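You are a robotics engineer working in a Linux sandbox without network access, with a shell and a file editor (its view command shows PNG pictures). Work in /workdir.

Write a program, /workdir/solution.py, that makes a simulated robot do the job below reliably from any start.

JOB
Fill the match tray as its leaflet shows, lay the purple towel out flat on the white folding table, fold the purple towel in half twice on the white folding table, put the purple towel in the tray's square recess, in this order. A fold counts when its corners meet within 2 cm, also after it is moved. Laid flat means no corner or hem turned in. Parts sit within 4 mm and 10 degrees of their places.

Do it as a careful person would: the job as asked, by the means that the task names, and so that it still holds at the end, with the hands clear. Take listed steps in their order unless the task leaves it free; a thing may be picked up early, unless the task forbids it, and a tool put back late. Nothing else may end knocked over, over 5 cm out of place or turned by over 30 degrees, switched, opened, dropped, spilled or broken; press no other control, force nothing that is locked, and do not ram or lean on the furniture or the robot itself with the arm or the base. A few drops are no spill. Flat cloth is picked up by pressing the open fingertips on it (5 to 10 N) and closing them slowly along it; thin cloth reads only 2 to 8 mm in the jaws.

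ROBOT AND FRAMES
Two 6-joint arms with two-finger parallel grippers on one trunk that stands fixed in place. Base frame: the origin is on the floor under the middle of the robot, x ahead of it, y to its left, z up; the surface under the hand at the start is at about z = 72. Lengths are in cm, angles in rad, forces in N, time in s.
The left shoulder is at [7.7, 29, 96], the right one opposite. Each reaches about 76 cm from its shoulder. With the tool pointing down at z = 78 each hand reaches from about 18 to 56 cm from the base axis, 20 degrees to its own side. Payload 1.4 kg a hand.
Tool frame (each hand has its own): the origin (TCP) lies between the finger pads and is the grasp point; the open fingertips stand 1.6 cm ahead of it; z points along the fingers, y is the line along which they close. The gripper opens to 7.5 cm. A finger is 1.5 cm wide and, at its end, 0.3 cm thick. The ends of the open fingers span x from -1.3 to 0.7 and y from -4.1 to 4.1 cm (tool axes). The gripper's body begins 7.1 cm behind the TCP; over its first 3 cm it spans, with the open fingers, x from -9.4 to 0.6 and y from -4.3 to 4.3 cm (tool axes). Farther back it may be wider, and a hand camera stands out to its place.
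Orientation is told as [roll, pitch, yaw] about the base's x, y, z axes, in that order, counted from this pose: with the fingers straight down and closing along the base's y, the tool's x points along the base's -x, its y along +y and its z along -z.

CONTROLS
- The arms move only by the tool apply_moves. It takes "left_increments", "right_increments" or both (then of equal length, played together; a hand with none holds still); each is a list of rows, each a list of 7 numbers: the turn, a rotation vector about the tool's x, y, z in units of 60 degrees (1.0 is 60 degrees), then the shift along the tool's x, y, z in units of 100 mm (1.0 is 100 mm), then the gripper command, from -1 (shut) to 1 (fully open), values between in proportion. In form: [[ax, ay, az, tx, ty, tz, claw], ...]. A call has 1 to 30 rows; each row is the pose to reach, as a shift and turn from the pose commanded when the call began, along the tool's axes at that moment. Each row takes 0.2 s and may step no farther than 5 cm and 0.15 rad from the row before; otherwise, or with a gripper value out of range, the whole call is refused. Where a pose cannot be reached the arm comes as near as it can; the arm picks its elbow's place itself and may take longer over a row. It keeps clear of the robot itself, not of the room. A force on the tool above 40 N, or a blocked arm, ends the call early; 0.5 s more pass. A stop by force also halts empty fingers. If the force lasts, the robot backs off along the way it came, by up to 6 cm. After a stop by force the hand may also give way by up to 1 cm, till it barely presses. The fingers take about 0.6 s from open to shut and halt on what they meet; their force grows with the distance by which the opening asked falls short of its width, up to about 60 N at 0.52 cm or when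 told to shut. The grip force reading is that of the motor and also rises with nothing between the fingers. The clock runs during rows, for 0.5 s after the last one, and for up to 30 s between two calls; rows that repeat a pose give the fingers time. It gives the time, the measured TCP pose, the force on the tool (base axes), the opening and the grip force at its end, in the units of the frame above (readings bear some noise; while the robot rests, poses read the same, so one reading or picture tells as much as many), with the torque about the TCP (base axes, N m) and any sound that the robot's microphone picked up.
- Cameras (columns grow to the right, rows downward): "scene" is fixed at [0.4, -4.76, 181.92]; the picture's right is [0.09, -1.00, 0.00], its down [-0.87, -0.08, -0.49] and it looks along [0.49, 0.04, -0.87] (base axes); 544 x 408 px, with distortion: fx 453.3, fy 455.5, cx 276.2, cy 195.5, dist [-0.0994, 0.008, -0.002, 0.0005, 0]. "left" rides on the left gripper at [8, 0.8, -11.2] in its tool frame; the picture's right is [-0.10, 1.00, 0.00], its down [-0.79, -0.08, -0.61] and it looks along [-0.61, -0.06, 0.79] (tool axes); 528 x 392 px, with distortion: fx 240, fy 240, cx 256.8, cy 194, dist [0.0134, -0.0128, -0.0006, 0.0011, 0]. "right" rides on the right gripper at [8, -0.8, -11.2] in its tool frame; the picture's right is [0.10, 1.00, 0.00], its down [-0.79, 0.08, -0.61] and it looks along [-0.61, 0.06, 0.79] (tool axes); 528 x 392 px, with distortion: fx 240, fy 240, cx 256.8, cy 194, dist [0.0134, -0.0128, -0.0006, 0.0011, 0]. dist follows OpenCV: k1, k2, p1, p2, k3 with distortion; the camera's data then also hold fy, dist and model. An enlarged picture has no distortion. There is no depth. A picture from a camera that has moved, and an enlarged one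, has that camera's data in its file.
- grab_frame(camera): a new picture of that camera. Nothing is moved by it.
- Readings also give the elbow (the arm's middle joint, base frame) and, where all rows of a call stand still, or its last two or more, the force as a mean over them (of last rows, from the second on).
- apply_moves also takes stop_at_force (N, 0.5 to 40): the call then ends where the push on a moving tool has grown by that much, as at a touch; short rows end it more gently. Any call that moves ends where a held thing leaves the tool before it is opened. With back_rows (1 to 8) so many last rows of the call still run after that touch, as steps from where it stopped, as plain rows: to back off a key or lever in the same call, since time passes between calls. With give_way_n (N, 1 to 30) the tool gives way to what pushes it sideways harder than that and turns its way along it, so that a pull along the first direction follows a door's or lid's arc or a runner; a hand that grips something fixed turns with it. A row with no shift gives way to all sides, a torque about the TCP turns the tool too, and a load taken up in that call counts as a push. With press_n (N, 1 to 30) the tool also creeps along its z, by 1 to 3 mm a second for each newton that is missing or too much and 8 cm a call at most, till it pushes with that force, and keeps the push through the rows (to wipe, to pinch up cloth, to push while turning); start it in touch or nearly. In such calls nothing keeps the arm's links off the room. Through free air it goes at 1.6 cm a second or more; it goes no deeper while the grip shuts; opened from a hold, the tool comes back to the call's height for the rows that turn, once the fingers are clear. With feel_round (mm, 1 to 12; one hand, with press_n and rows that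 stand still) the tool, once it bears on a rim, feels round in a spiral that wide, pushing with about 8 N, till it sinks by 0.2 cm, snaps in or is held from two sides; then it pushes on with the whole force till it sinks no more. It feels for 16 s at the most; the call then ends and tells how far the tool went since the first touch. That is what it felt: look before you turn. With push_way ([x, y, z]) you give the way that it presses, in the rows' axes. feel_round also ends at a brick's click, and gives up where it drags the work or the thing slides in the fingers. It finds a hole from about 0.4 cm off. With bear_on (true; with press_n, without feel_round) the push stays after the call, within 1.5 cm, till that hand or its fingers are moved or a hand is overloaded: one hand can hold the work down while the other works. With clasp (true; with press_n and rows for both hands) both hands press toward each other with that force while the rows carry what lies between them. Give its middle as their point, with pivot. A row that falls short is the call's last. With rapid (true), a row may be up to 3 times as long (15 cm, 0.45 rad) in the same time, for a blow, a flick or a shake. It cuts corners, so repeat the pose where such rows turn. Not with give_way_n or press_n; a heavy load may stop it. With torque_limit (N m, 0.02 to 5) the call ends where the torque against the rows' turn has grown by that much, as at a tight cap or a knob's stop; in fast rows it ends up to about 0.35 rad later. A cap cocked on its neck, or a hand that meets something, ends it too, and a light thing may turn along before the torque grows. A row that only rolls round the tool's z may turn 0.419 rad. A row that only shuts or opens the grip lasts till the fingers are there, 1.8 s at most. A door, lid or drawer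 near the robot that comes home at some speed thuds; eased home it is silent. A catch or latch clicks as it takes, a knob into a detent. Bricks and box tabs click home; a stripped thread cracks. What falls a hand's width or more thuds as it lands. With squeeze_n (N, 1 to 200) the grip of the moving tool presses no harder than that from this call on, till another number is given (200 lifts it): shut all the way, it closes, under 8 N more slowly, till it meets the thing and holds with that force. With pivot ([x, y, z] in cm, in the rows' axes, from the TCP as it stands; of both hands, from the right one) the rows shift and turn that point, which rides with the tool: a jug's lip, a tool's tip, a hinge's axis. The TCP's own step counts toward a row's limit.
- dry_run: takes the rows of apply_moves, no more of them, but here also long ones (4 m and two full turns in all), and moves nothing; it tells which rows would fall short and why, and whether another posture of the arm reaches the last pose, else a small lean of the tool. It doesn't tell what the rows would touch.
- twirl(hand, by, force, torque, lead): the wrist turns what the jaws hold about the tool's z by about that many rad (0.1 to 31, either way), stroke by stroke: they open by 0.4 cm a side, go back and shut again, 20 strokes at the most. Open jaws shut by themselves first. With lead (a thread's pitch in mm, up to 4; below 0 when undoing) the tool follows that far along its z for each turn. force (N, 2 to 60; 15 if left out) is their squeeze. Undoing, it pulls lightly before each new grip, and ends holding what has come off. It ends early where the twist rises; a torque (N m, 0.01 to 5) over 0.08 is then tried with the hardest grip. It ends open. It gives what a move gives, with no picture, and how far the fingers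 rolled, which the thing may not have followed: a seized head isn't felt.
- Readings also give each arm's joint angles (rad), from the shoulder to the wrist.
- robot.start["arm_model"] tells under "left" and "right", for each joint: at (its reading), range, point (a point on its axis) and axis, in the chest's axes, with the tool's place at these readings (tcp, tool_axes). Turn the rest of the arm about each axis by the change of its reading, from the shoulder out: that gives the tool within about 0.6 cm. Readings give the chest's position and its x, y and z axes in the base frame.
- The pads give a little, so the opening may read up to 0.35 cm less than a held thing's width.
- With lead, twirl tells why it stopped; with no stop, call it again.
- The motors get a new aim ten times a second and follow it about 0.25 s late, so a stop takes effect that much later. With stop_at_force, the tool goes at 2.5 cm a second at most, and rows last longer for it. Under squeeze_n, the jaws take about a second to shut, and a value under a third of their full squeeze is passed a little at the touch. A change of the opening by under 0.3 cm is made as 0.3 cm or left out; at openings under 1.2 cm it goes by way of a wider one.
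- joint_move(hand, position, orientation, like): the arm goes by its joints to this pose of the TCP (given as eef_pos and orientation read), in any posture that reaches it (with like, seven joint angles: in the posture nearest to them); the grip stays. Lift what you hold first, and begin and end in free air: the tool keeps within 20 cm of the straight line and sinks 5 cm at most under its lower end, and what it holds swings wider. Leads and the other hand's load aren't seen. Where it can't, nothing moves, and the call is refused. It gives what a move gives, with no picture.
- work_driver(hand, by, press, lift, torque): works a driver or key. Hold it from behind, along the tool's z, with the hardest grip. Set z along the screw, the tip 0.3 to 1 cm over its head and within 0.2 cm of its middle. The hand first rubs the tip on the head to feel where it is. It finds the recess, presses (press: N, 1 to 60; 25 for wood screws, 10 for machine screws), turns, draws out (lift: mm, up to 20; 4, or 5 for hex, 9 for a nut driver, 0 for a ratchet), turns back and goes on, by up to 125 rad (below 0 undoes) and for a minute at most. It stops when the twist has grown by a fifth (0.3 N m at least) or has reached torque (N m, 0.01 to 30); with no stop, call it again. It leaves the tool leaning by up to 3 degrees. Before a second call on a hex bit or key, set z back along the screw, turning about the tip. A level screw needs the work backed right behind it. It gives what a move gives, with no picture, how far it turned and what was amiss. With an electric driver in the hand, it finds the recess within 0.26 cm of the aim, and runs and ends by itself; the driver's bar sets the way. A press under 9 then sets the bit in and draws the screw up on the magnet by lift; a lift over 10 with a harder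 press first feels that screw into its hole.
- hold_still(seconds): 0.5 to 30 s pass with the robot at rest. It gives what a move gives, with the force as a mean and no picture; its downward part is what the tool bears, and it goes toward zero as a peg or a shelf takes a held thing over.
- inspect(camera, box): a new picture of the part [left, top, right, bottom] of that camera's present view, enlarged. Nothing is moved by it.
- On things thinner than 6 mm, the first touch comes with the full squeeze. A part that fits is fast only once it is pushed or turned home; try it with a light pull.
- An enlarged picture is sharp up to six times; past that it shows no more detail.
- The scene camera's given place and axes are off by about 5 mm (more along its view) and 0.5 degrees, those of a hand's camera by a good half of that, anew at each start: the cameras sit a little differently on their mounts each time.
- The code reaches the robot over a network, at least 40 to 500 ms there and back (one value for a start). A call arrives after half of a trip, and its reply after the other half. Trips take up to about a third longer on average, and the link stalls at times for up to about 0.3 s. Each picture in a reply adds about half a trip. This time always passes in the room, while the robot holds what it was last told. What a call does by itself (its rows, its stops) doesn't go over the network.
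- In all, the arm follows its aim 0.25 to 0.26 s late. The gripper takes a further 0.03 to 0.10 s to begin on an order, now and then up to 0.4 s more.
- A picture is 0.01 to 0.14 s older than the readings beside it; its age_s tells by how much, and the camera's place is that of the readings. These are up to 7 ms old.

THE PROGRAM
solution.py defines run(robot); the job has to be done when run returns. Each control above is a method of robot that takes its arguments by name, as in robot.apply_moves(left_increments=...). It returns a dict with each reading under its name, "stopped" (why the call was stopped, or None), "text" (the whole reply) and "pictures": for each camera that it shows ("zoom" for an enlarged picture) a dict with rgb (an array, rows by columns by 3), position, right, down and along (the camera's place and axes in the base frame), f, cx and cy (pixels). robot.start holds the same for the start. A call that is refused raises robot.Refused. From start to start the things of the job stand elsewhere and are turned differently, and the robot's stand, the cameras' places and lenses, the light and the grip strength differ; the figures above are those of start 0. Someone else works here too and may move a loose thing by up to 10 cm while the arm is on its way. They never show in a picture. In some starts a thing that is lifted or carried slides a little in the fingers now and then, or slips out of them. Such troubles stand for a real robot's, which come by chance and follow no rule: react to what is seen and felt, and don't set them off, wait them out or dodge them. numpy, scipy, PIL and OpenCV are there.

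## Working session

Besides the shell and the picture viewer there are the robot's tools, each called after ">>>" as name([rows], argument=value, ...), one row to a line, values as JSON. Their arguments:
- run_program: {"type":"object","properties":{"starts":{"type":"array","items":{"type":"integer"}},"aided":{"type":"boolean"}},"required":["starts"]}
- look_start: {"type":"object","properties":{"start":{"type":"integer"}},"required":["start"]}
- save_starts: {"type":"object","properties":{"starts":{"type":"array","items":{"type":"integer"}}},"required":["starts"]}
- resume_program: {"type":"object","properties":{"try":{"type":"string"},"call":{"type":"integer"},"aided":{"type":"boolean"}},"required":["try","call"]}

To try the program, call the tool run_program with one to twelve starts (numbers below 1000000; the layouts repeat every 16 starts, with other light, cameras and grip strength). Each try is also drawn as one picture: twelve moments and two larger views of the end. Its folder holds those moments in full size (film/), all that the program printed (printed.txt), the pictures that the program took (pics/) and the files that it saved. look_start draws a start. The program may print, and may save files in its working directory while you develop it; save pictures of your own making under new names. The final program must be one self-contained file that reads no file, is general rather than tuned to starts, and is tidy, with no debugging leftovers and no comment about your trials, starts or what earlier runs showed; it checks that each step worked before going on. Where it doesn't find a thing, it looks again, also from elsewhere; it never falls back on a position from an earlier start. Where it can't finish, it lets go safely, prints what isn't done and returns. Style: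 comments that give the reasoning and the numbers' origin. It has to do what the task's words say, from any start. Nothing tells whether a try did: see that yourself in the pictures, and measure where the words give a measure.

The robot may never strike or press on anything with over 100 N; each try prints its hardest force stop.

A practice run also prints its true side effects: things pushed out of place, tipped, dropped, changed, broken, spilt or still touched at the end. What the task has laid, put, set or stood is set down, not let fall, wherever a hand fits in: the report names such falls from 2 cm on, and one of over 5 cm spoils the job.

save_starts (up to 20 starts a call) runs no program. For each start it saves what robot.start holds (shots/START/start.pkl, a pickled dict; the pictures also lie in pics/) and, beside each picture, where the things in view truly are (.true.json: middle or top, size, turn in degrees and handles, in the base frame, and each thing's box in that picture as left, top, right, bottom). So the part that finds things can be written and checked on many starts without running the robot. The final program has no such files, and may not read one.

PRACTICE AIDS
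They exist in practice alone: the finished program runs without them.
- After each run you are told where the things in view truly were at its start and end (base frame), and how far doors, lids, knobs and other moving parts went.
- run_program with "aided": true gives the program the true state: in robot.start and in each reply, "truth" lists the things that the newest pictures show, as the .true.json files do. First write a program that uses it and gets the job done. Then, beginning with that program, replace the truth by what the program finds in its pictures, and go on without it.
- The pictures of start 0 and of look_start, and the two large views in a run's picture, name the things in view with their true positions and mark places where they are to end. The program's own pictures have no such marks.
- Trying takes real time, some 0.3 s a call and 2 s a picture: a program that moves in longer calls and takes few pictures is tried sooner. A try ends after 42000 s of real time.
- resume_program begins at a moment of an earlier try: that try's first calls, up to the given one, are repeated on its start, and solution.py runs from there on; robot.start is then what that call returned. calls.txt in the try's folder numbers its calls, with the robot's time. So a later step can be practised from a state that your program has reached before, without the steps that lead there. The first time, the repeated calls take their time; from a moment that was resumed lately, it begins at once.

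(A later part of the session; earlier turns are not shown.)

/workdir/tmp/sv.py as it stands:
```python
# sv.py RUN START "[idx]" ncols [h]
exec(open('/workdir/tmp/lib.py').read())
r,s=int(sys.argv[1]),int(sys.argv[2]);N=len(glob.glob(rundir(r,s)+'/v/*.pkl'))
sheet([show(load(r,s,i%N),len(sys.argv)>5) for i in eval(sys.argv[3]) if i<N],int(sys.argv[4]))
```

```bash
cd /workdir; for s in 4 12 20; do echo "--- $s"; grep -v "fit\|fingertips" runs/010_start$s/dev.txt | grep -v "hover\|let go" | sed 's/np.float64//g; s/array//g' | cut -c1-260 | head -70; done
```

```text
--- 4
[  48.6  119 p11] adjust tray [ 39.42 -30.38   0.  ] -1.096 (([-0.74, -0.19,  0.13, -1.64, -0.06,  2.65]), ([  7.61,   0.69, -11.04])) (([-1.18, -0.08, -0.03,  0.48,  0.42,  1.33]), ([  7.89,  -0.65, -10.71]))
[  48.6  119 p11] {'w0': 4.5, 'F': 6.5, 'slack': 0.2, 'turn': 0, 'w': 4.0, 'over': 0.5, 'arc': 0.85, 'u2': 5.0, 'w2': 5.0, 'over2': 0.5, 'w3': 6.0}
[  94.2  238 p18] == heap open 0.41 top 77.0 own [[51.8, -5.5, 72.4], [57.3, -12.7, 72.4], [62.6, -12.3, 72.3], [63.9, 9.1, 72.7]] [('left', ([14.7 , 54.14, 95.37]), 7.5), ('right', ([ 14.73, -54.09,  95.4 ]), 7.5)]
[  94.2  238 p18] corner [63.9  9.1 72.7] d -84.347
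[  94.2  238 p18] corner [ 62.6 -12.3  72.3] d 117.899
[ 116.1  456 p20] pinch [('left', ([64.07,  7.36, 72.3 ]), 5.652882303276449, 39.99999999999999, ([-1.31,  0.3 ,  9.48])), ('right', ([ 61.78, -10.75,  72.3 ]), 27.898655087279376, 28.000000000000004, ([-0.77,  0.03, 10.5 ]))]
[ 116.1  466 p22] == spread shut open 0.41 top 76.9 own [[51.8, -5.5, 72.4], [57.3, -12.7, 72.4], [61.4, -9.7, 72.2], [64.5, 7.2, 73.2]] [('left', ([64.31,  6.48, 72.03]), 0.46), ('right', ([ 61.82, -10.13,  72.23]), 0.67)]
[ 118.5  496 p24] == spread lifted open 0.42 top 76.9 own [[51.8, -5.5, 72.4], [57.3, -12.7, 72.4], [61.1, -9.8, 74.3], [64.2, 7.4, 75.5]] [('left', ([64.09,  6.61, 74.62]), 0.45), ('right', ([ 61.67, -10.19,  74.77]), 0.64)]
[ 125.3  562 p25] == hung open 0.23 top 99.4 own [[20.0, 35.8, 76.4], [29.5, 16.4, 78.9], [21.5, 14.9, 97.0], [22.2, 32.9, 98.9]] [('left', ([22.14, 33.52, 98.18]), 0.35), ('right', ([22.04, 15.41, 97.86]), 0.62)]
[ 127.2  578 p25] span 22.377 [ 0.  -2.8  0.4] [0.8 3.  0.1]
[ 127.2  582 p26] == taut open 0.15 top 99.2 own [[17.7, 35.3, 76.0], [27.7, 13.6, 78.9], [21.1, 13.2, 97.5], [21.9, 35.3, 98.5]] [('left', ([21.79, 35.94, 97.83]), 0.37), ('right', ([21.93, 13.57, 98.39]), 0.63)]
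[ 133.8  674 p28] == laid open 0.77 top 74.6 own [[25.4, 33.5, 72.3], [36.6, 10.7, 72.3], [48.7, 13.8, 73.0], [49.0, 35.1, 73.7]] [('left', ([49.  , 35.39, 73.  ]), 0.36), ('right', ([49.36, 13.94, 73.57]), 0.63)]
[ 173.9  835 p33] == flat? open 0.83 top 74.6 own [[25.4, 33.5, 72.3], [36.6, 10.8, 72.3], [53.1, 12.8, 72.3], [49.7, 37.7, 73.0]] [('left', ([14.92, 54.13, 95.2 ]), 7.5), ('right', ([ 14.68, -54.04,  95.42]), 7.5)]
[ 173.9  835 p33] FLAT [24.67 25.31 16.62 25.14] 0.83
[ 173.9  835 p33] corner [49.7 37.7 73. ] d -106.157
[ 173.9  835 p33] corner [53.1 12.8 72.3] d 130.266
[ 191.6  938 p35] pinch [('left', ([49.21, 36.02, 72.3 ]), -16.156575391372566, 10.0, ([-0.22, -0.44,  9.48])), ('right', ([51.97, 14.14, 72.3 ]), 40.26606141177258, 39.99999999999999, ([-1.71, -1.11,  9.22]))]
[ 191.6  949 p37] == spread shut open 0.85 top 74.3 own [[25.2, 33.1, 72.3], [36.5, 10.6, 72.4], [51.9, 15.4, 72.1], [48.9, 35.2, 73.4]] [('left', ([48.82, 34.98, 72.05]), 0.44), ('right', ([52.07, 15.05, 72.47]), 0.39)]
[ 194.1  984 p39] == spread lifted open 0.85 top 76.5 own [[25.3, 33.1, 72.3], [36.5, 10.6, 72.4], [51.9, 15.2, 74.0], [48.8, 35.2, 76.2]] [('left', ([48.8 , 34.8 , 74.89]), 0.44), ('right', ([52.19, 15.07, 75.19]), 0.37)]
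[ 199.2 1058 p40] == hung open 0.19 top 99.6 own [[24.9, 36.0, 76.0], [22.5, 10.6, 77.5], [21.9, 14.9, 96.5], [22.0, 33.2, 99.6]] [('left', ([22.09, 33.61, 98.19]), 0.42), ('right', ([22.09, 15.37, 97.89]), 0.35)]
[ 201.0 1078 p40] span 21.0 [-0.2 -4.1 -0.9] [ 1.4  6.2 -0.1]
[ 201.0 1083 p41] == taut open 0.16 top 99.7 own [[21.6, 35.3, 75.1], [22.5, 9.9, 78.5], [21.6, 14.1, 97.5], [21.6, 34.9, 99.1]] [('left', ([21.65, 35.31, 97.75]), 0.42), ('right', ([22.04, 14.35, 98.94]), 0.34)]
[ 207.6 1207 p43] == laid open 0.96 top 74.3 own [[24.1, 36.6, 72.3], [25.6, 10.9, 72.5], [48.0, 14.8, 72.1], [48.3, 34.6, 74.2]] [('left', ([48.36, 34.62, 72.85]), 0.42), ('right', ([48.37, 14.64, 72.96]), 0.34)]
[ 247.5 1363 p48] == flat? open 1.0 top 73.0 own [[24.1, 36.6, 72.3], [25.6, 10.9, 72.5], [50.6, 13.0, 72.3], [49.6, 37.5, 72.9]] [('left', ([14.81, 54.03, 95.22]), 7.5), ('right', ([ 14.81, -54.07,  95.51]), 7.48)]
[ 247.5 1363 p48] FLAT [25.52 25.74 25.09 24.53] 1.0
[ 279.2 1589 p50] pinch [('left', ([48.18, 36.11, 72.3 ]), -86.60028584087674, 10.0, ([-0.87,  0.05, 10.37])), ('right', ([49.14, 14.32, 72.3 ]), 88.39971415912326, 42.99999999999999, ([-0.7 , -1.63, 10.67]))]
[ 279.2 1600 p52] == fold1 shut open 0.92 top 73.6 own [[25.0, 37.1, 72.3], [26.2, 11.2, 72.3], [48.5, 13.6, 72.4], [47.9, 37.2, 72.3]] [('left', ([47.46, 36.02, 72.1 ]), 0.39), ('right', ([48.36, 14.75, 72.4 ]), 0.48)]
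[ 281.7 1629 p54] == fold1 lifted open 0.92 top 76.3 own [[25.1, 37.1, 72.3], [26.4, 11.3, 72.3], [48.3, 13.6, 75.0], [47.7, 37.1, 74.1]] [('left', ([47.5 , 36.  , 75.11]), 0.39), ('right', ([48.37, 14.9 , 75.48]), 0.45)]
[ 286.5 1681 p57] == fold1 arc open 0.45 top 79.5 own [[24.9, 37.1, 72.3], [26.5, 11.3, 72.3], [29.8, 12.4, 78.5], [28.7, 36.2, 77.0]] [('left', ([28.47, 35.56, 77.91]), 0.39), ('right', ([29.51, 13.71, 78.16]), 0.45)]
[ 289.8 1704 p57] aim [([26.47, 35.89, 73.  ]), ([27.8 , 12.79, 73.  ])] inset [([ 1.57, -1.21,  0.  ]), ([1.3 , 1.49, 0.  ])] [-86.60028584087674, -261.6002858408768]
[ 289.8 1715 p59] == fold1 down open 0.44 top 75.3 own [[25.2, 37.1, 72.2], [26.5, 11.3, 72.3], [28.3, 12.4, 74.3], [27.0, 36.0, 73.2]] [('left', ([26.37, 35.63, 73.11]), 0.39), ('right', ([27.91, 13.73, 73.9 ]), 0.45)]
[ 294.8 1757 p61] FOLD1 [([-3.8, -0.4,  0. ]), ([-2.8,  0. ,  0.5])]
[ 330.4 1836 p64] == half open 0.56 top 74.0 own [[25.9, 37.2, 72.3], [26.3, 11.4, 72.3], [23.5, 11.4, 72.8], [22.1, 36.8, 72.3]] [('left', ([14.81, 54.16, 95.25]), 7.45), ('right', ([ 14.62, -54.12,  95.47]), 7.5)]
[ 342.9 1903 p65] pinch [('left', ([29.03, 35.08, 72.6 ]), 0.8882354952397815, 7.0, ([ 0.54, -1.06,  8.71]))]
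[ 342.9 1907 p66] == fold2 shut open 0.51 top 74.6 own [[25.9, 35.3, 72.3], [25.6, 13.0, 72.3], [22.8, 13.1, 72.7], [24.2, 37.9, 73.4]] [('left', ([28.72, 34.32, 72.27]), 0.76), ('right', ([ 14.57, -54.06,  95.43]), 7.5)]
[ 344.8 1929 p67] == fold2 lifted open 0.49 top 77.6 own [[26.1, 35.2, 75.2], [25.3, 13.5, 72.3], [22.5, 13.6, 72.7], [23.4, 37.1, 76.7]] [('left', ([28.79, 34.25, 75.4 ]), 0.72), ('right', ([ 14.56, -54.07,  95.43]), 7.5)]
[ 349.2 1985 p69] == fold2 arc open 0.24 top 80.3 own [[26.1, 18.4, 78.1], [25.2, 13.7, 72.3], [22.4, 13.8, 72.8], [22.8, 19.0, 79.4]] [('left', ([28.72, 17.23, 78.14]), 0.72), ('right', ([ 14.55, -54.06,  95.42]), 7.5)]
[ 352.0 2010 p69] aim [28.77 15.83 72.55]
[ 352.0 2015 p70] == fold2 down open 0.24 top 76.4 own [[26.6, 16.8, 74.2], [25.3, 13.7, 72.3], [22.5, 13.8, 72.9], [23.1, 16.9, 75.3]] [('left', ([29.1 , 15.62, 74.01]), 0.72), ('right', ([ 14.54, -54.05,  95.42]), 7.5)]
[ 359.9 2082 p71] FOLD2 [[ 0.3 -2.5  3.2]
 [ 0.   0.   0. ]
 [-2.8  0.1  0.2]
 [-2.5 -3.4  3.6]] 5.547
[ 383.1 2150 p74] == quarter open 0.31 top 75.8 own [[25.6, 11.2, 75.4], [25.3, 13.7, 72.2], [22.5, 13.8, 72.4], [22.8, 10.3, 75.8]] [('left', ([14.82, 54.21, 95.34]), 7.48), ('right', ([ 14.61, -54.26,  95.5 ]), 7.5)]
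[ 383.1 2150 p74] packet [23.33 37.27] [ 9.27 23.4 ]
[ 383.1 2150 p74] Traceback (most recent call last):
  File "solution.py", line 1839, in run
    carry(rig,table,V,v,left)
    ~~~~~^^^^^^^^^^^^^^^^^^^^
  File "solution.py", line 1804, in carry
    R=pinch_axes(table,Rr,P,heading(far),15)[1]
      ~~~~~~~~~~~~~~~~~~~~~~~~~~~~~~~~~~~~~~^^^
TypeError: 'NoneType' object is not subscriptable

--- 12
[  45.3  130 p11] adjust tray [ 34.56 -39.86   0.  ] 0.038 (([ 0.54, -0.06,  0.5 ,  0.4 , -0.92,  0.91]), ([  8.14,   0.57, -10.93])) (([-0.34, -0.55,  0.28, -0.34,  0.51,  2.96]), ([  8.05,  -0.75, -11.2 ]))
[  45.3  130 p11] {'w0': 3.5, 'F': 6.5, 'slack': 0.2, 'turn': 45, 'w': 3.0, 'over': 0.5, 'arc': 0.85, 'u2': 3.5, 'w2': 4, 'over2': 0.5, 'w3': 6.0}
[  87.2  225 p18] == heap open 0.36 top 77.2 own [[47.9, -12.4, 72.4], [52.5, -21.3, 72.5], [57.7, -19.5, 72.3], [57.6, -0.7, 72.8]] [('left', ([14.76, 54.15, 95.49]), 7.5), ('right', ([ 14.95, -54.21,  95.47]), 7.5)]
[  87.2  225 p18] corner [57.6 -0.7 72.8] d -113.483
[  87.2  225 p18] corner [ 57.7 -19.5  72.3] d 104.127
[ 106.6  418 p20] pinch [('left', ([57.1 , -1.85, 72.3 ]), -23.48337374635879, 31.0, ([-2.38,  0.98,  9.35])), ('right', ([ 57.39, -18.29,  72.3 ]), 14.127462342014525, 16.0, ([ 0.59,  0.51, 10.8 ]))]
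[ 106.6  426 p22] == spread shut open 0.36 top 77.2 own [[47.9, -12.4, 72.4], [52.5, -21.3, 72.5], [57.3, -17.8, 72.6], [56.8, -2.5, 72.3]] [('left', ([56.95, -2.39, 71.96]), 0.44), ('right', ([ 57.38, -17.85,  72.36]), 0.31)]
[ 108.5  456 p24] == spread lifted open 0.36 top 77.2 own [[47.9, -12.4, 72.4], [52.5, -21.3, 72.5], [57.2, -17.9, 75.0], [56.6, -2.4, 74.7]] [('left', ([56.98, -2.39, 74.69]), 0.44), ('right', ([ 57.41, -17.85,  75.06]), 0.26)]
[ 114.3  538 p25] == hung open 0.23 top 99.6 own [[20.3, 30.4, 77.1], [25.4, 7.3, 73.4], [22.0, 6.3, 97.6], [22.2, 24.7, 98.5]] [('left', ([22.1 , 24.53, 98.05]), 0.44), ('right', ([22.06,  6.49, 97.82]), 0.26)]
[ 115.9  554 p25] span 22.887 [-0.2 -1.6 -0.2] [ 0.2  4.1 -0.1]
[ 115.9  556 p26] == taut open 0.14 top 99.7 own [[20.2, 30.6, 76.6], [23.1, 6.1, 73.5], [21.9, 4.2, 98.0], [22.3, 27.3, 98.5]] [('left', ([22.2 , 27.14, 98.07]), 0.44), ('right', ([22.23,  4.25, 98.19]), 0.26)]
[ 121.8  616 p28] == laid open 1.0 top 74.3 own [[25.9, 30.2, 72.5], [24.7, 4.4, 72.3], [49.3, 4.4, 73.0], [49.6, 26.8, 73.1]] [('left', ([49.35, 26.79, 72.74]), 0.44), ('right', ([49.6 ,  4.66, 73.1 ]), 0.26)]
[ 153.3  709 p33] == flat? open 1.0 top 73.3 own [[26.0, 30.2, 72.5], [24.7, 4.4, 72.3], [50.0, 3.5, 73.3], [51.5, 28.4, 72.3]] [('left', ([14.72, 54.17, 95.25]), 7.48), ('right', ([ 14.89, -54.06,  95.44]), 7.5)]
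[ 153.3  709 p33] FLAT [25.56 25.83 25.34 24.97] 1.0
[ 176.5  870 p35] pinch [('left', ([50.76, 27.73, 72.3 ]), -48.04238548662805, 10.0, ([-0.08, -0.14,  9.39])), ('right', ([49.33,  4.24, 72.3 ]), 41.95761451337195, 19.0, ([-1.16, -0.57, 10.66]))]
[ 176.5  875 p37] == fold1 shut open 0.99 top 73.0 own [[26.6, 30.1, 72.5], [25.3, 4.3, 72.3], [49.3, 4.8, 73.0], [50.6, 27.6, 72.2]] [('left', ([50.24, 27.47, 72.02]), 0.35), ('right', ([49.09,  4.77, 72.57]), 0.29)]
[ 178.3  896 p39] == fold1 lifted open 0.99 top 75.6 own [[26.6, 30.0, 72.5], [25.3, 4.3, 72.3], [49.2, 4.8, 75.6], [50.5, 27.6, 74.8]] [('left', ([50.24, 27.5 , 74.75]), 0.33), ('right', ([49.1 ,  4.84, 75.34]), 0.26)]
[ 184.2  961 p42] == fold1 arc open 0.47 top 79.4 own [[26.8, 30.0, 72.5], [25.4, 4.2, 72.3], [27.9, 5.3, 78.9], [30.0, 28.7, 78.6]] [('left', ([29.36, 28.67, 78.51]), 0.33), ('right', ([28.17,  5.71, 78.65]), 0.26)]
[ 186.6  983 p42] aim [([27.47, 29.26, 73.  ]), ([26.14,  4.87, 73.  ])] inset [([ 0.67, -0.74,  0.  ]), ([0.74, 0.67, 0.  ])] [-118.04238548662805, -228.04238548662804]
[ 186.6  990 p44] == fold1 down open 0.46 top 74.9 own [[26.8, 29.9, 72.3], [25.9, 4.5, 72.3], [26.4, 5.5, 74.0], [28.3, 28.8, 73.2]] [('left', ([27.52, 28.87, 73.07]), 0.33), ('right', ([26.55,  6.07, 73.72]), 0.26)]
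[ 189.4 1017 p46] FOLD1 [([-2.3,  0. ,  0.6]), ([-2.4,  0.2,  0.1])]
[ 224.5 1096 p49] == half open 0.55 top 74.1 own [[26.7, 29.9, 72.3], [25.8, 4.4, 72.3], [23.4, 4.6, 72.4], [24.4, 29.9, 72.9]] [('left', ([14.66, 54.15, 95.23]), 7.5), ('right', ([ 14.57, -54.05,  95.52]), 7.46)]
[ 239.8 1202 p50] pinch [('left', ([28.99, 28.28, 72.6 ]), -2.021364940356004, 7.0, ([ 0.17, -0.36, 11.37]))]
[ 239.8 1205 p51] == fold2 shut open 0.51 top 74.4 own [[27.6, 29.3, 72.7], [25.5, 5.5, 72.3], [23.2, 5.7, 72.4], [25.7, 30.4, 74.4]] [('left', ([28.8 , 27.87, 72.32]), 0.86), ('right', ([ 14.49, -53.99,  95.49]), 7.46)]
[ 241.2 1221 p52] == fold2 lifted open 0.5 top 77.3 own [[27.3, 29.2, 75.6], [25.4, 5.8, 72.3], [23.0, 6.2, 72.4], [25.5, 30.3, 77.3]] [('left', ([28.87, 27.78, 75.45]), 0.81), ('right', ([ 14.48, -53.99,  95.49]), 7.46)]
[ 245.2 1270 p54] == fold2 arc open 0.24 top 80.5 own [[25.8, 10.5, 78.7], [25.4, 5.9, 72.3], [23.0, 6.3, 72.4], [24.0, 11.4, 80.5]] [('left', ([27.72,  9.21, 78.51]), 0.81), ('right', ([ 14.47, -53.97,  95.49]), 7.46)]
[ 247.5 1292 p54] aim [27.75  7.48 72.35]
[ 247.5 1295 p55] == fold2 down open 0.24 top 76.3 own [[26.3, 8.5, 74.3], [25.3, 5.9, 72.3], [22.9, 6.3, 72.4], [24.3, 9.3, 76.1]] [('left', ([28.01,  7.27, 74.01]), 0.81), ('right', ([ 14.46, -53.97,  95.48]), 7.46)]
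[ 250.1 1320 p56] FOLD2 [[-0.9 -2.3  1.3]
 [ 0.   0.   0. ]
 [-2.5  0.4  0.1]
 [-2.7 -4.3  0.1]] 5.078
[ 272.1 1380 p59] == quarter open 0.33 top 74.7 own [[24.4, 3.7, 73.5], [25.3, 6.0, 72.2], [22.8, 6.4, 72.3], [22.6, 1.7, 72.3]] [('left', ([14.89, 54.12, 95.18]), 7.5), ('right', ([ 14.65, -54.15,  95.53]), 7.46)]
[ 272.1 1380 p59] packet [22.48 36.2 ] [ 2.83 17.53]
[ 289.2 1524 p60] pinch [('right', ([29.86, 14.09, 72.9 ]), -2.021364940356004, 10.0, ([ 0.45,  0.1 , 15.79]))]
[ 289.2 1527 p61] == carry shut open 0.25 top 76.0 own [[24.6, 4.2, 73.9], [25.4, 6.5, 72.3], [22.9, 6.8, 72.3], [22.6, 2.2, 72.3]] [('left', ([14.93, 54.17, 95.23]), 7.5), ('right', ([29.48, 12.76, 73.36]), 1.54)]
[ 290.9 1559 p62] == carry lifted open 0.24 top 78.6 own [[24.3, 4.4, 73.7], [25.3, 6.8, 72.2], [22.8, 7.3, 72.3], [22.3, 2.5, 72.3]] [('left', ([14.93, 54.17, 95.23]), 7.5), ('right', ([29.56, 12.55, 76.2 ]), 1.41)]
[ 297.4 1656 p64] == carried open 0.12 top 88.6 own [[22.3, -50.7, 79.6], [23.8, -45.1, 77.7], [21.8, -48.6, 79.2], [21.1, -49.8, 76.1]] [('left', ([14.94, 54.18, 95.24]), 7.5), ('right', ([ 28.12, -46.92,  85.8 ]), 1.32)]
[ 300.8 1714 p65] == in open 0.24 top 77.3 own [[21.8, -44.2, 74.9], [23.6, -40.4, 72.7], [21.3, -41.9, 72.7], [20.6, -46.8, 72.7]] [('left', ([14.94, 54.19, 95.25]), 7.5), ('right', ([ 27.85, -36.8 ,  74.06]), 1.32)]
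[ 303.4 1745 p66] == end open 0.3 top 76.1 own [[21.4, -44.4, 73.8], [23.6, -40.4, 72.7], [21.3, -41.9, 72.7], [20.6, -46.9, 72.7]] [('left', ([14.94, 54.19, 95.25]), 7.5), ('right', ([ 27.87, -36.56,  79.95]), 3.83)]
[ 303.4 1745 p66] END [[-13.16  -4.53  73.8 ]
 [-10.96  -0.53  72.7 ]
 [-13.26  -2.03  72.7 ]
 [-13.96  -7.03  72.7 ]] 7.159
[ 331.3 1814 p69] == final open 0.3 top 76.1 own [[21.4, -44.4, 73.8], [23.6, -40.4, 72.7], [21.3, -41.9, 72.7], [20.6, -46.9, 72.7]] [('left', ([14.9 , 54.01, 95.5 ]), 7.5), ('right', ([ 14.76, -54.18,  95.23]), 7.5)]
--- 20
[  41.6  117 p11] adjust tray [ 39.4  -30.33   0.  ] -0.844 (([-0.71, -0.46,  0.42, -1.7 , -0.31,  2.78]), ([  8.3 ,   0.78, -11.42])) (([-1.12, -0.16,  0.1 ,  0.38,  0.49,  1.19]), ([  7.83,  -1.12, -10.93]))
[  41.6  117 p11] {'w0': 4.5, 'F': 6.5, 'slack': 0.2, 'turn': 0, 'w': 4.0, 'over': -0.8, 'arc': 0.85, 'u2': 5.0, 'w2': 5.0, 'over2': -0.8, 'w3': 7.4}
[  82.2  202 p18] == heap open 0.41 top 77.0 own [[51.8, -5.5, 72.4], [57.3, -12.7, 72.4], [62.6, -12.3, 72.3], [63.9, 9.1, 72.7]] [('left', ([14.78, 54.16, 95.42]), 7.5), ('right', ([ 14.73, -54.11,  95.47]), 7.5)]
[  82.2  202 p18] corner [63.9  9.1 72.7] d -87.666
[  82.2  202 p18] corner [ 62.6 -12.3  72.3] d 112.89
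[ 102.9  451 p20] pinch [('left', ([63.97,  7.35, 72.3 ]), 2.3335828827163105, 37.0, ([-1.68,  0.35,  9.25])), ('right', ([ 61.92, -10.69,  72.3 ]), 22.889985598705124, 28.000000000000004, ([-0.83,  0.14, 11.05]))]
[ 102.9  458 p22] == spread shut open 0.41 top 76.9 own [[51.8, -5.5, 72.4], [57.3, -12.7, 72.4], [61.6, -9.4, 72.4], [64.7, 7.0, 73.3]] [('left', ([64.26,  6.41, 72.16]), 0.35), ('right', ([62.03, -9.83, 72.37]), 0.51)]
[ 104.4  488 p24] == spread lifted open 0.41 top 76.9 own [[51.8, -5.5, 72.4], [57.3, -12.7, 72.4], [61.4, -9.5, 74.8], [64.5, 7.1, 75.7]] [('left', ([64.29,  6.44, 74.9 ]), 0.32), ('right', ([62.01, -9.98, 75.12]), 0.51)]
[ 110.4  557 p25] == hung open 0.21 top 99.6 own [[20.2, 36.8, 77.0], [29.6, 17.2, 78.2], [21.6, 14.9, 97.2], [22.1, 32.9, 98.9]] [('left', ([21.95, 33.51, 98.15]), 0.3), ('right', ([22.11, 15.41, 97.88]), 0.48)]
[ 111.6  568 p25] span 22.283 [ 0.  -2.6 -0.6] [ 0.1  3.2 -0.5]
[ 111.6  569 p26] == taut open 0.14 top 99.2 own [[20.0, 35.8, 76.3], [28.9, 15.2, 78.7], [21.3, 13.2, 97.8], [22.1, 35.2, 98.5]] [('left', ([21.9 , 35.81, 97.77]), 0.3), ('right', ([22.07, 13.54, 98.53]), 0.48)]
[ 117.5  626 p28] == laid open 0.82 top 74.5 own [[24.9, 33.8, 72.3], [35.9, 10.9, 72.3], [48.8, 13.8, 73.0], [49.2, 35.1, 73.6]] [('left', ([49.17, 35.36, 73.  ]), 0.3), ('right', ([49.39, 14.01, 73.57]), 0.48)]
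[ 148.9  724 p33] == flat? open 0.87 top 74.7 own [[24.9, 33.8, 72.3], [35.8, 10.9, 72.4], [52.8, 12.2, 72.3], [50.1, 37.4, 73.3]] [('left', ([14.86, 54.09, 95.19]), 7.5), ('right', ([ 14.69, -54.18,  95.58]), 7.47)]
[ 148.9  724 p33] FLAT [25.48 25.36 17.05 25.36] 0.87
[ 148.9  724 p33] corner [50.1 37.4 73.3] d -109.281
[ 148.9  724 p33] corner [52.8 12.2 72.3] d 131.62
[ 169.6  890 p35] pinch [('left', ([49.52, 35.75, 72.3 ]), -19.2810275226691, 10.0, ([ 0.02, -0.62, 10.6 ])), ('right', ([51.64, 13.51, 72.3 ]), 41.62046208950122, 37.0, ([-1.42, -0.49, 10.06]))]
[ 169.6  895 p37] == spread shut open 0.86 top 74.1 own [[25.4, 34.0, 72.3], [35.8, 10.9, 72.4], [51.4, 15.2, 72.2], [49.2, 35.0, 74.0]] [('left', ([49.06, 34.88, 72.13]), 0.44), ('right', ([51.46, 14.72, 72.46]), 0.44)]
[ 171.1  919 p39] == spread lifted open 0.86 top 76.8 own [[25.5, 34.0, 72.3], [35.7, 10.8, 72.4], [51.4, 15.2, 74.5], [49.0, 35.0, 76.8]] [('left', ([48.96, 34.78, 75.06]), 0.41), ('right', ([51.66, 14.75, 75.23]), 0.41)]
[ 175.2  969 p40] == hung open 0.19 top 100.2 own [[22.7, 38.2, 77.3], [21.6, 12.6, 75.7], [21.8, 15.4, 96.9], [21.8, 33.0, 100.2]] [('left', ([21.88, 33.38, 98.17]), 0.41), ('right', ([21.92, 15.29, 97.72]), 0.41)]
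[ 176.7  985 p40] span 21.297 [-0.2 -2.6 -0.1] [-0.1  4.7  0.6]
[ 176.7  987 p41] == taut open 0.16 top 99.8 own [[23.9, 38.5, 76.9], [22.4, 13.2, 75.7], [21.7, 14.5, 98.2], [21.7, 35.1, 99.8]] [('left', ([21.68, 35.49, 97.8 ]), 0.41), ('right', ([22.09, 14.22, 98.94]), 0.39)]
[ 182.5 1050 p43] == laid open 0.98 top 74.7 own [[24.6, 37.8, 72.3], [25.3, 11.9, 72.3], [48.6, 14.9, 72.6], [48.5, 34.8, 74.7]] [('left', ([48.59, 34.84, 72.78]), 0.41), ('right', ([48.81, 14.53, 73.17]), 0.39)]
[ 213.6 1129 p48] == flat? open 1.0 top 73.0 own [[24.6, 37.8, 72.3], [25.3, 11.9, 72.3], [50.6, 12.8, 72.3], [50.1, 37.7, 73.0]] [('left', ([14.8 , 54.08, 95.32]), 7.45), ('right', ([ 14.85, -54.3 ,  95.51]), 7.45)]
[ 213.6 1129 p48] FLAT [25.51 25.91 25.32 24.91] 1.0
[ 230.8 1231 p50] pinch [('left', ([47.32, 36.12, 72.3 ]), -89.09777883846985, 10.0, ([-0.64,  0.01,  9.97])), ('right', ([47.78, 14.3 , 72.3 ]), -269.0977788384699, 42.99999999999999, ([ 0.03, -0.7 ,  9.54]))]
[ 230.8 1236 p52] == fold1 shut open 0.93 top 73.5 own [[26.0, 37.7, 72.3], [26.8, 11.9, 72.3], [49.4, 13.3, 72.3], [48.8, 37.6, 72.7]] [('left', ([47.13, 36.09, 72.17]), 0.39), ('right', ([48.02, 14.96, 72.55]), 0.37)]
[ 232.5 1261 p54] == fold1 lifted open 0.9 top 76.3 own [[26.2, 37.8, 72.3], [26.9, 12.0, 72.3], [48.6, 13.2, 73.7], [48.2, 37.5, 73.0]] [('left', ([47.1 , 36.04, 75.21]), 0.39), ('right', ([47.87, 14.99, 75.34]), 0.35)]
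[ 236.4 1314 p57] == fold1 arc open 0.45 top 79.0 own [[26.2, 37.8, 72.3], [26.9, 12.0, 72.3], [32.4, 12.3, 77.1], [31.8, 37.3, 75.2]] [('left', ([30.57, 36.15, 77.19]), 0.39), ('right', ([31.25, 14.27, 77.67]), 0.35)]
[ 238.7 1344 p57] aim [([29.02, 36.3 , 73.  ]), ([29.68, 13.58, 73.  ])] inset [([ 2.82, -1.5 ,  0.  ]), ([2.78, 1.58, 0.  ])] [-89.09777883846985, -269.0977788384699]
[ 238.7 1348 p59] == fold1 down open 0.45 top 75.3 own [[26.5, 37.9, 72.3], [26.9, 12.0, 72.3], [31.2, 12.1, 73.7], [30.6, 36.9, 73.9]] [('left', ([28.89, 36.2 , 73.15]), 0.39), ('right', ([30.04, 14.37, 73.87]), 0.35)]
[ 241.2 1371 p61] FOLD1 [([ 4.3, -0.5,  1.8]), ([ 4.7, -0.4,  1.4])]
[ 273.3 1455 p64] == half open 0.45 top 75.1 own [[27.7, 37.9, 72.3], [27.5, 12.2, 72.3], [32.2, 11.8, 73.7], [32.0, 37.4, 74.1]] [('left', ([14.84, 54.17, 95.28]), 7.5), ('right', ([ 14.78, -54.23,  95.5 ]), 7.5)]
[ 284.8 1544 p65] pinch [('left', ([34.82, 34.31, 72.6 ]), -0.44587255193247843, 10.0, ([-0.07, -0.05, 11.02]))]
[ 284.8 1546 p66] == fold2 shut open 0.4 top 75.4 own [[29.4, 38.3, 72.3], [28.0, 13.6, 72.3], [33.0, 13.5, 73.7], [31.4, 38.6, 75.4]] [('left', ([34.82, 34.23, 72.36]), 0.85), ('right', ([ 14.76, -54.2 ,  95.47]), 7.5)]
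[ 286.0 1561 p67] == fold2 lifted open 0.39 top 77.7 own [[31.2, 37.8, 72.3], [28.0, 14.1, 72.3], [33.1, 14.1, 73.7], [31.2, 38.8, 76.6]] [('left', ([35.02, 34.23, 75.51]), 0.83), ('right', ([ 14.76, -54.19,  95.47]), 7.5)]
[ 289.8 1600 p69] == fold2 arc open 0.21 top 80.8 own [[31.4, 23.0, 76.2], [28.0, 14.2, 72.3], [30.8, 13.2, 74.0], [32.6, 21.5, 80.8]] [('left', ([35.51, 18.76, 77.74]), 0.83), ('right', ([ 14.75, -54.19,  95.47]), 7.5)]
[ 291.8 1625 p69] aim [34.43 16.96 73.15]
[ 291.8 1627 p70] == fold2 down open 0.19 top 78.4 own [[30.5, 21.1, 76.2], [28.0, 14.2, 72.3], [30.1, 13.0, 73.8], [33.9, 17.0, 77.5]] [('left', ([34.79, 16.76, 74.19]), 0.85), ('right', ([ 14.74, -54.18,  95.46]), 7.5)]
[ 294.2 1654 p71] FOLD2 [[-1.4 -2.7  2.7]
 [ 0.   0.   0. ]
 [ 2.1 -1.   0.7]
 [ 1.3 -4.6  0. ]] 4.78
[ 314.9 1707 p74] == quarter open 0.26 top 76.0 own [[26.7, 11.8, 74.9], [28.2, 14.5, 72.3], [30.3, 13.5, 72.9], [29.5, 9.9, 72.3]] [('left', ([14.73, 54.17, 95.36]), 7.5), ('right', ([ 14.83, -54.25,  95.54]), 7.5)]
[ 314.9 1707 p74] packet [27.84 39.13] [10.5  24.78]
[ 322.9 1723 p74] PLAY STOP fell short [('right', ([33.1 , 21.62, 84.57]), ([31.96, 21.76, 77.75]))]
[ 329.9 1741 p75] pinch [('right', ([33.65, 21.41, 72.9 ]), 4.554127448067516, 42.99999999999999, ([-0.16, -0.38,  0.35]))]
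[ 329.9 1741 p76] == carry shut open 0.26 top 76.0 own [[26.7, 11.8, 74.9], [28.2, 14.5, 72.3], [30.3, 13.5, 72.9], [29.5, 9.9, 72.3]] [('left', ([14.73, 54.22, 95.39]), 7.5), ('right', ([33.8 , 21.68, 87.93]), 0.0)]
[ 330.8 1743 p76] PLAY STOP fell short [('right', ([33.1 , 21.49, 89.63]), ([32.41, 22.13, 93.41]))]
[ 330.8 1744 p77] == carry lifted open 0.26 top 76.0 own [[26.7, 11.8, 74.9], [28.2, 14.5, 72.3], [30.3, 13.5, 72.9], [29.5, 9.9, 72.3]] [('left', ([14.73, 54.23, 95.39]), 7.5), ('right', ([33.72, 21.56, 88.02]), 0.0)]
[ 364.5 1826 p80] == final open 0.26 top 76.0 own [[26.7, 11.8, 74.9], [28.2, 14.5, 72.3], [30.3, 13.5, 72.9], [29.5, 9.9, 72.3]] [('left', ([14.79, 54.07, 95.27]), 7.5), ('right', ([ 14.73, -54.11,  95.57]), 7.45)]
```

```bash
cd /workdir
python3 tmp/sv.py 10 4 "[19,20,21,22,23,24,26,27,28,29,30,33]" 4
```

```text
(no output)
```

View /workdir/tmp/a.png

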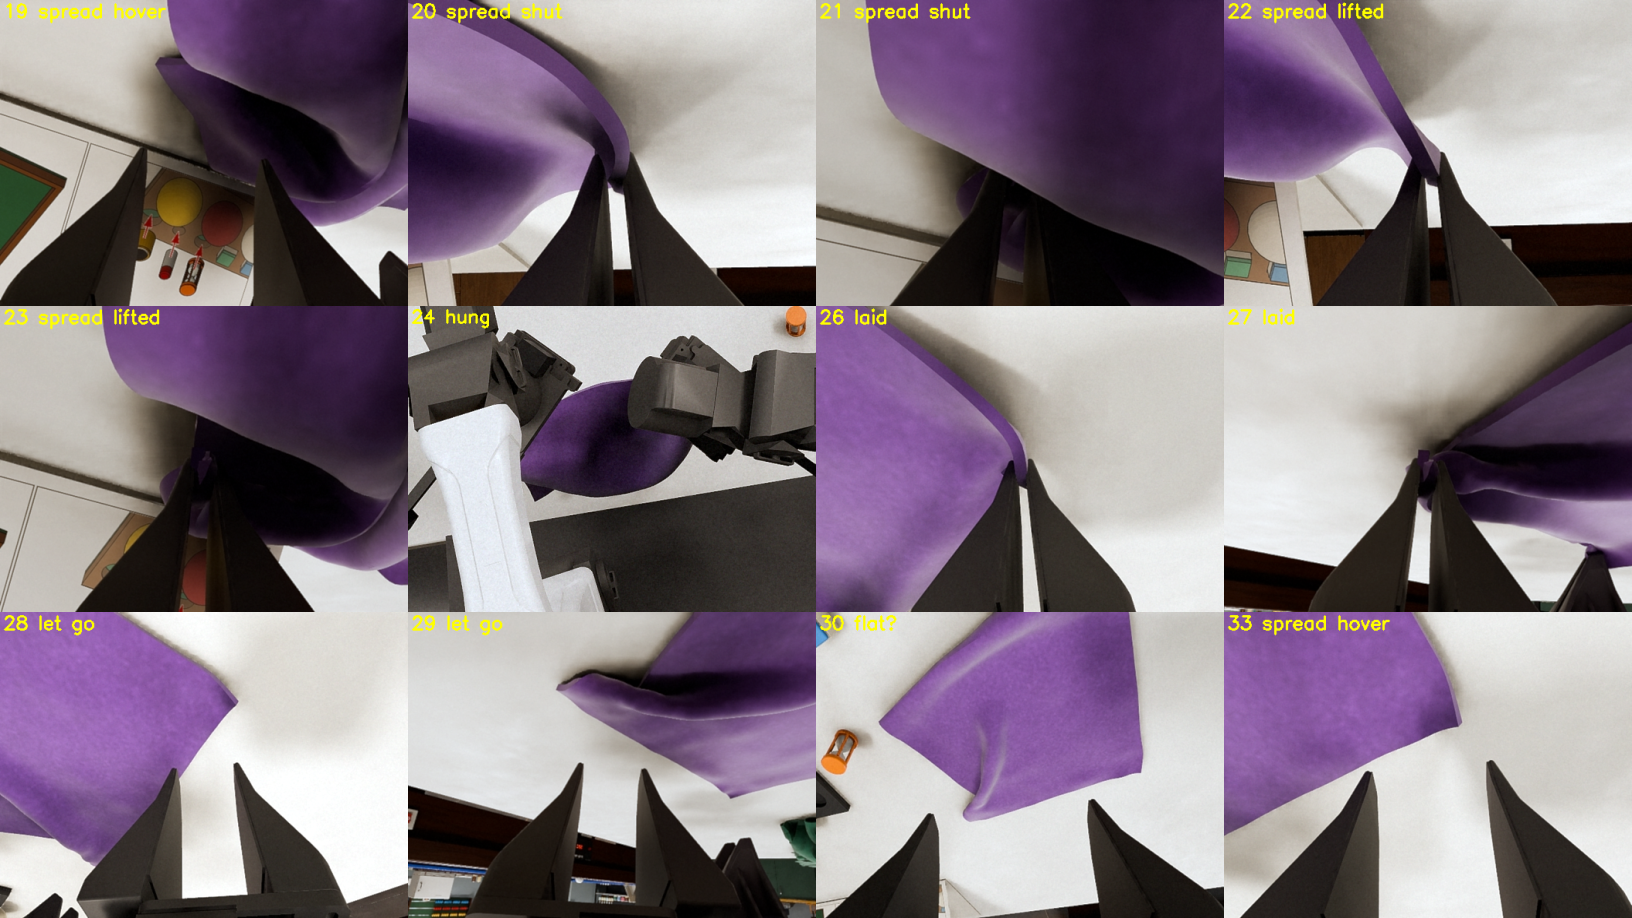

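```bash
cd /workdir && python3 tmp/sv.py 10 12 "[32,35,36,39,40,42,43,44,45,46,47,48,49,50,51,54,55,56,57,58]" 4
```

```text
(no output)
```

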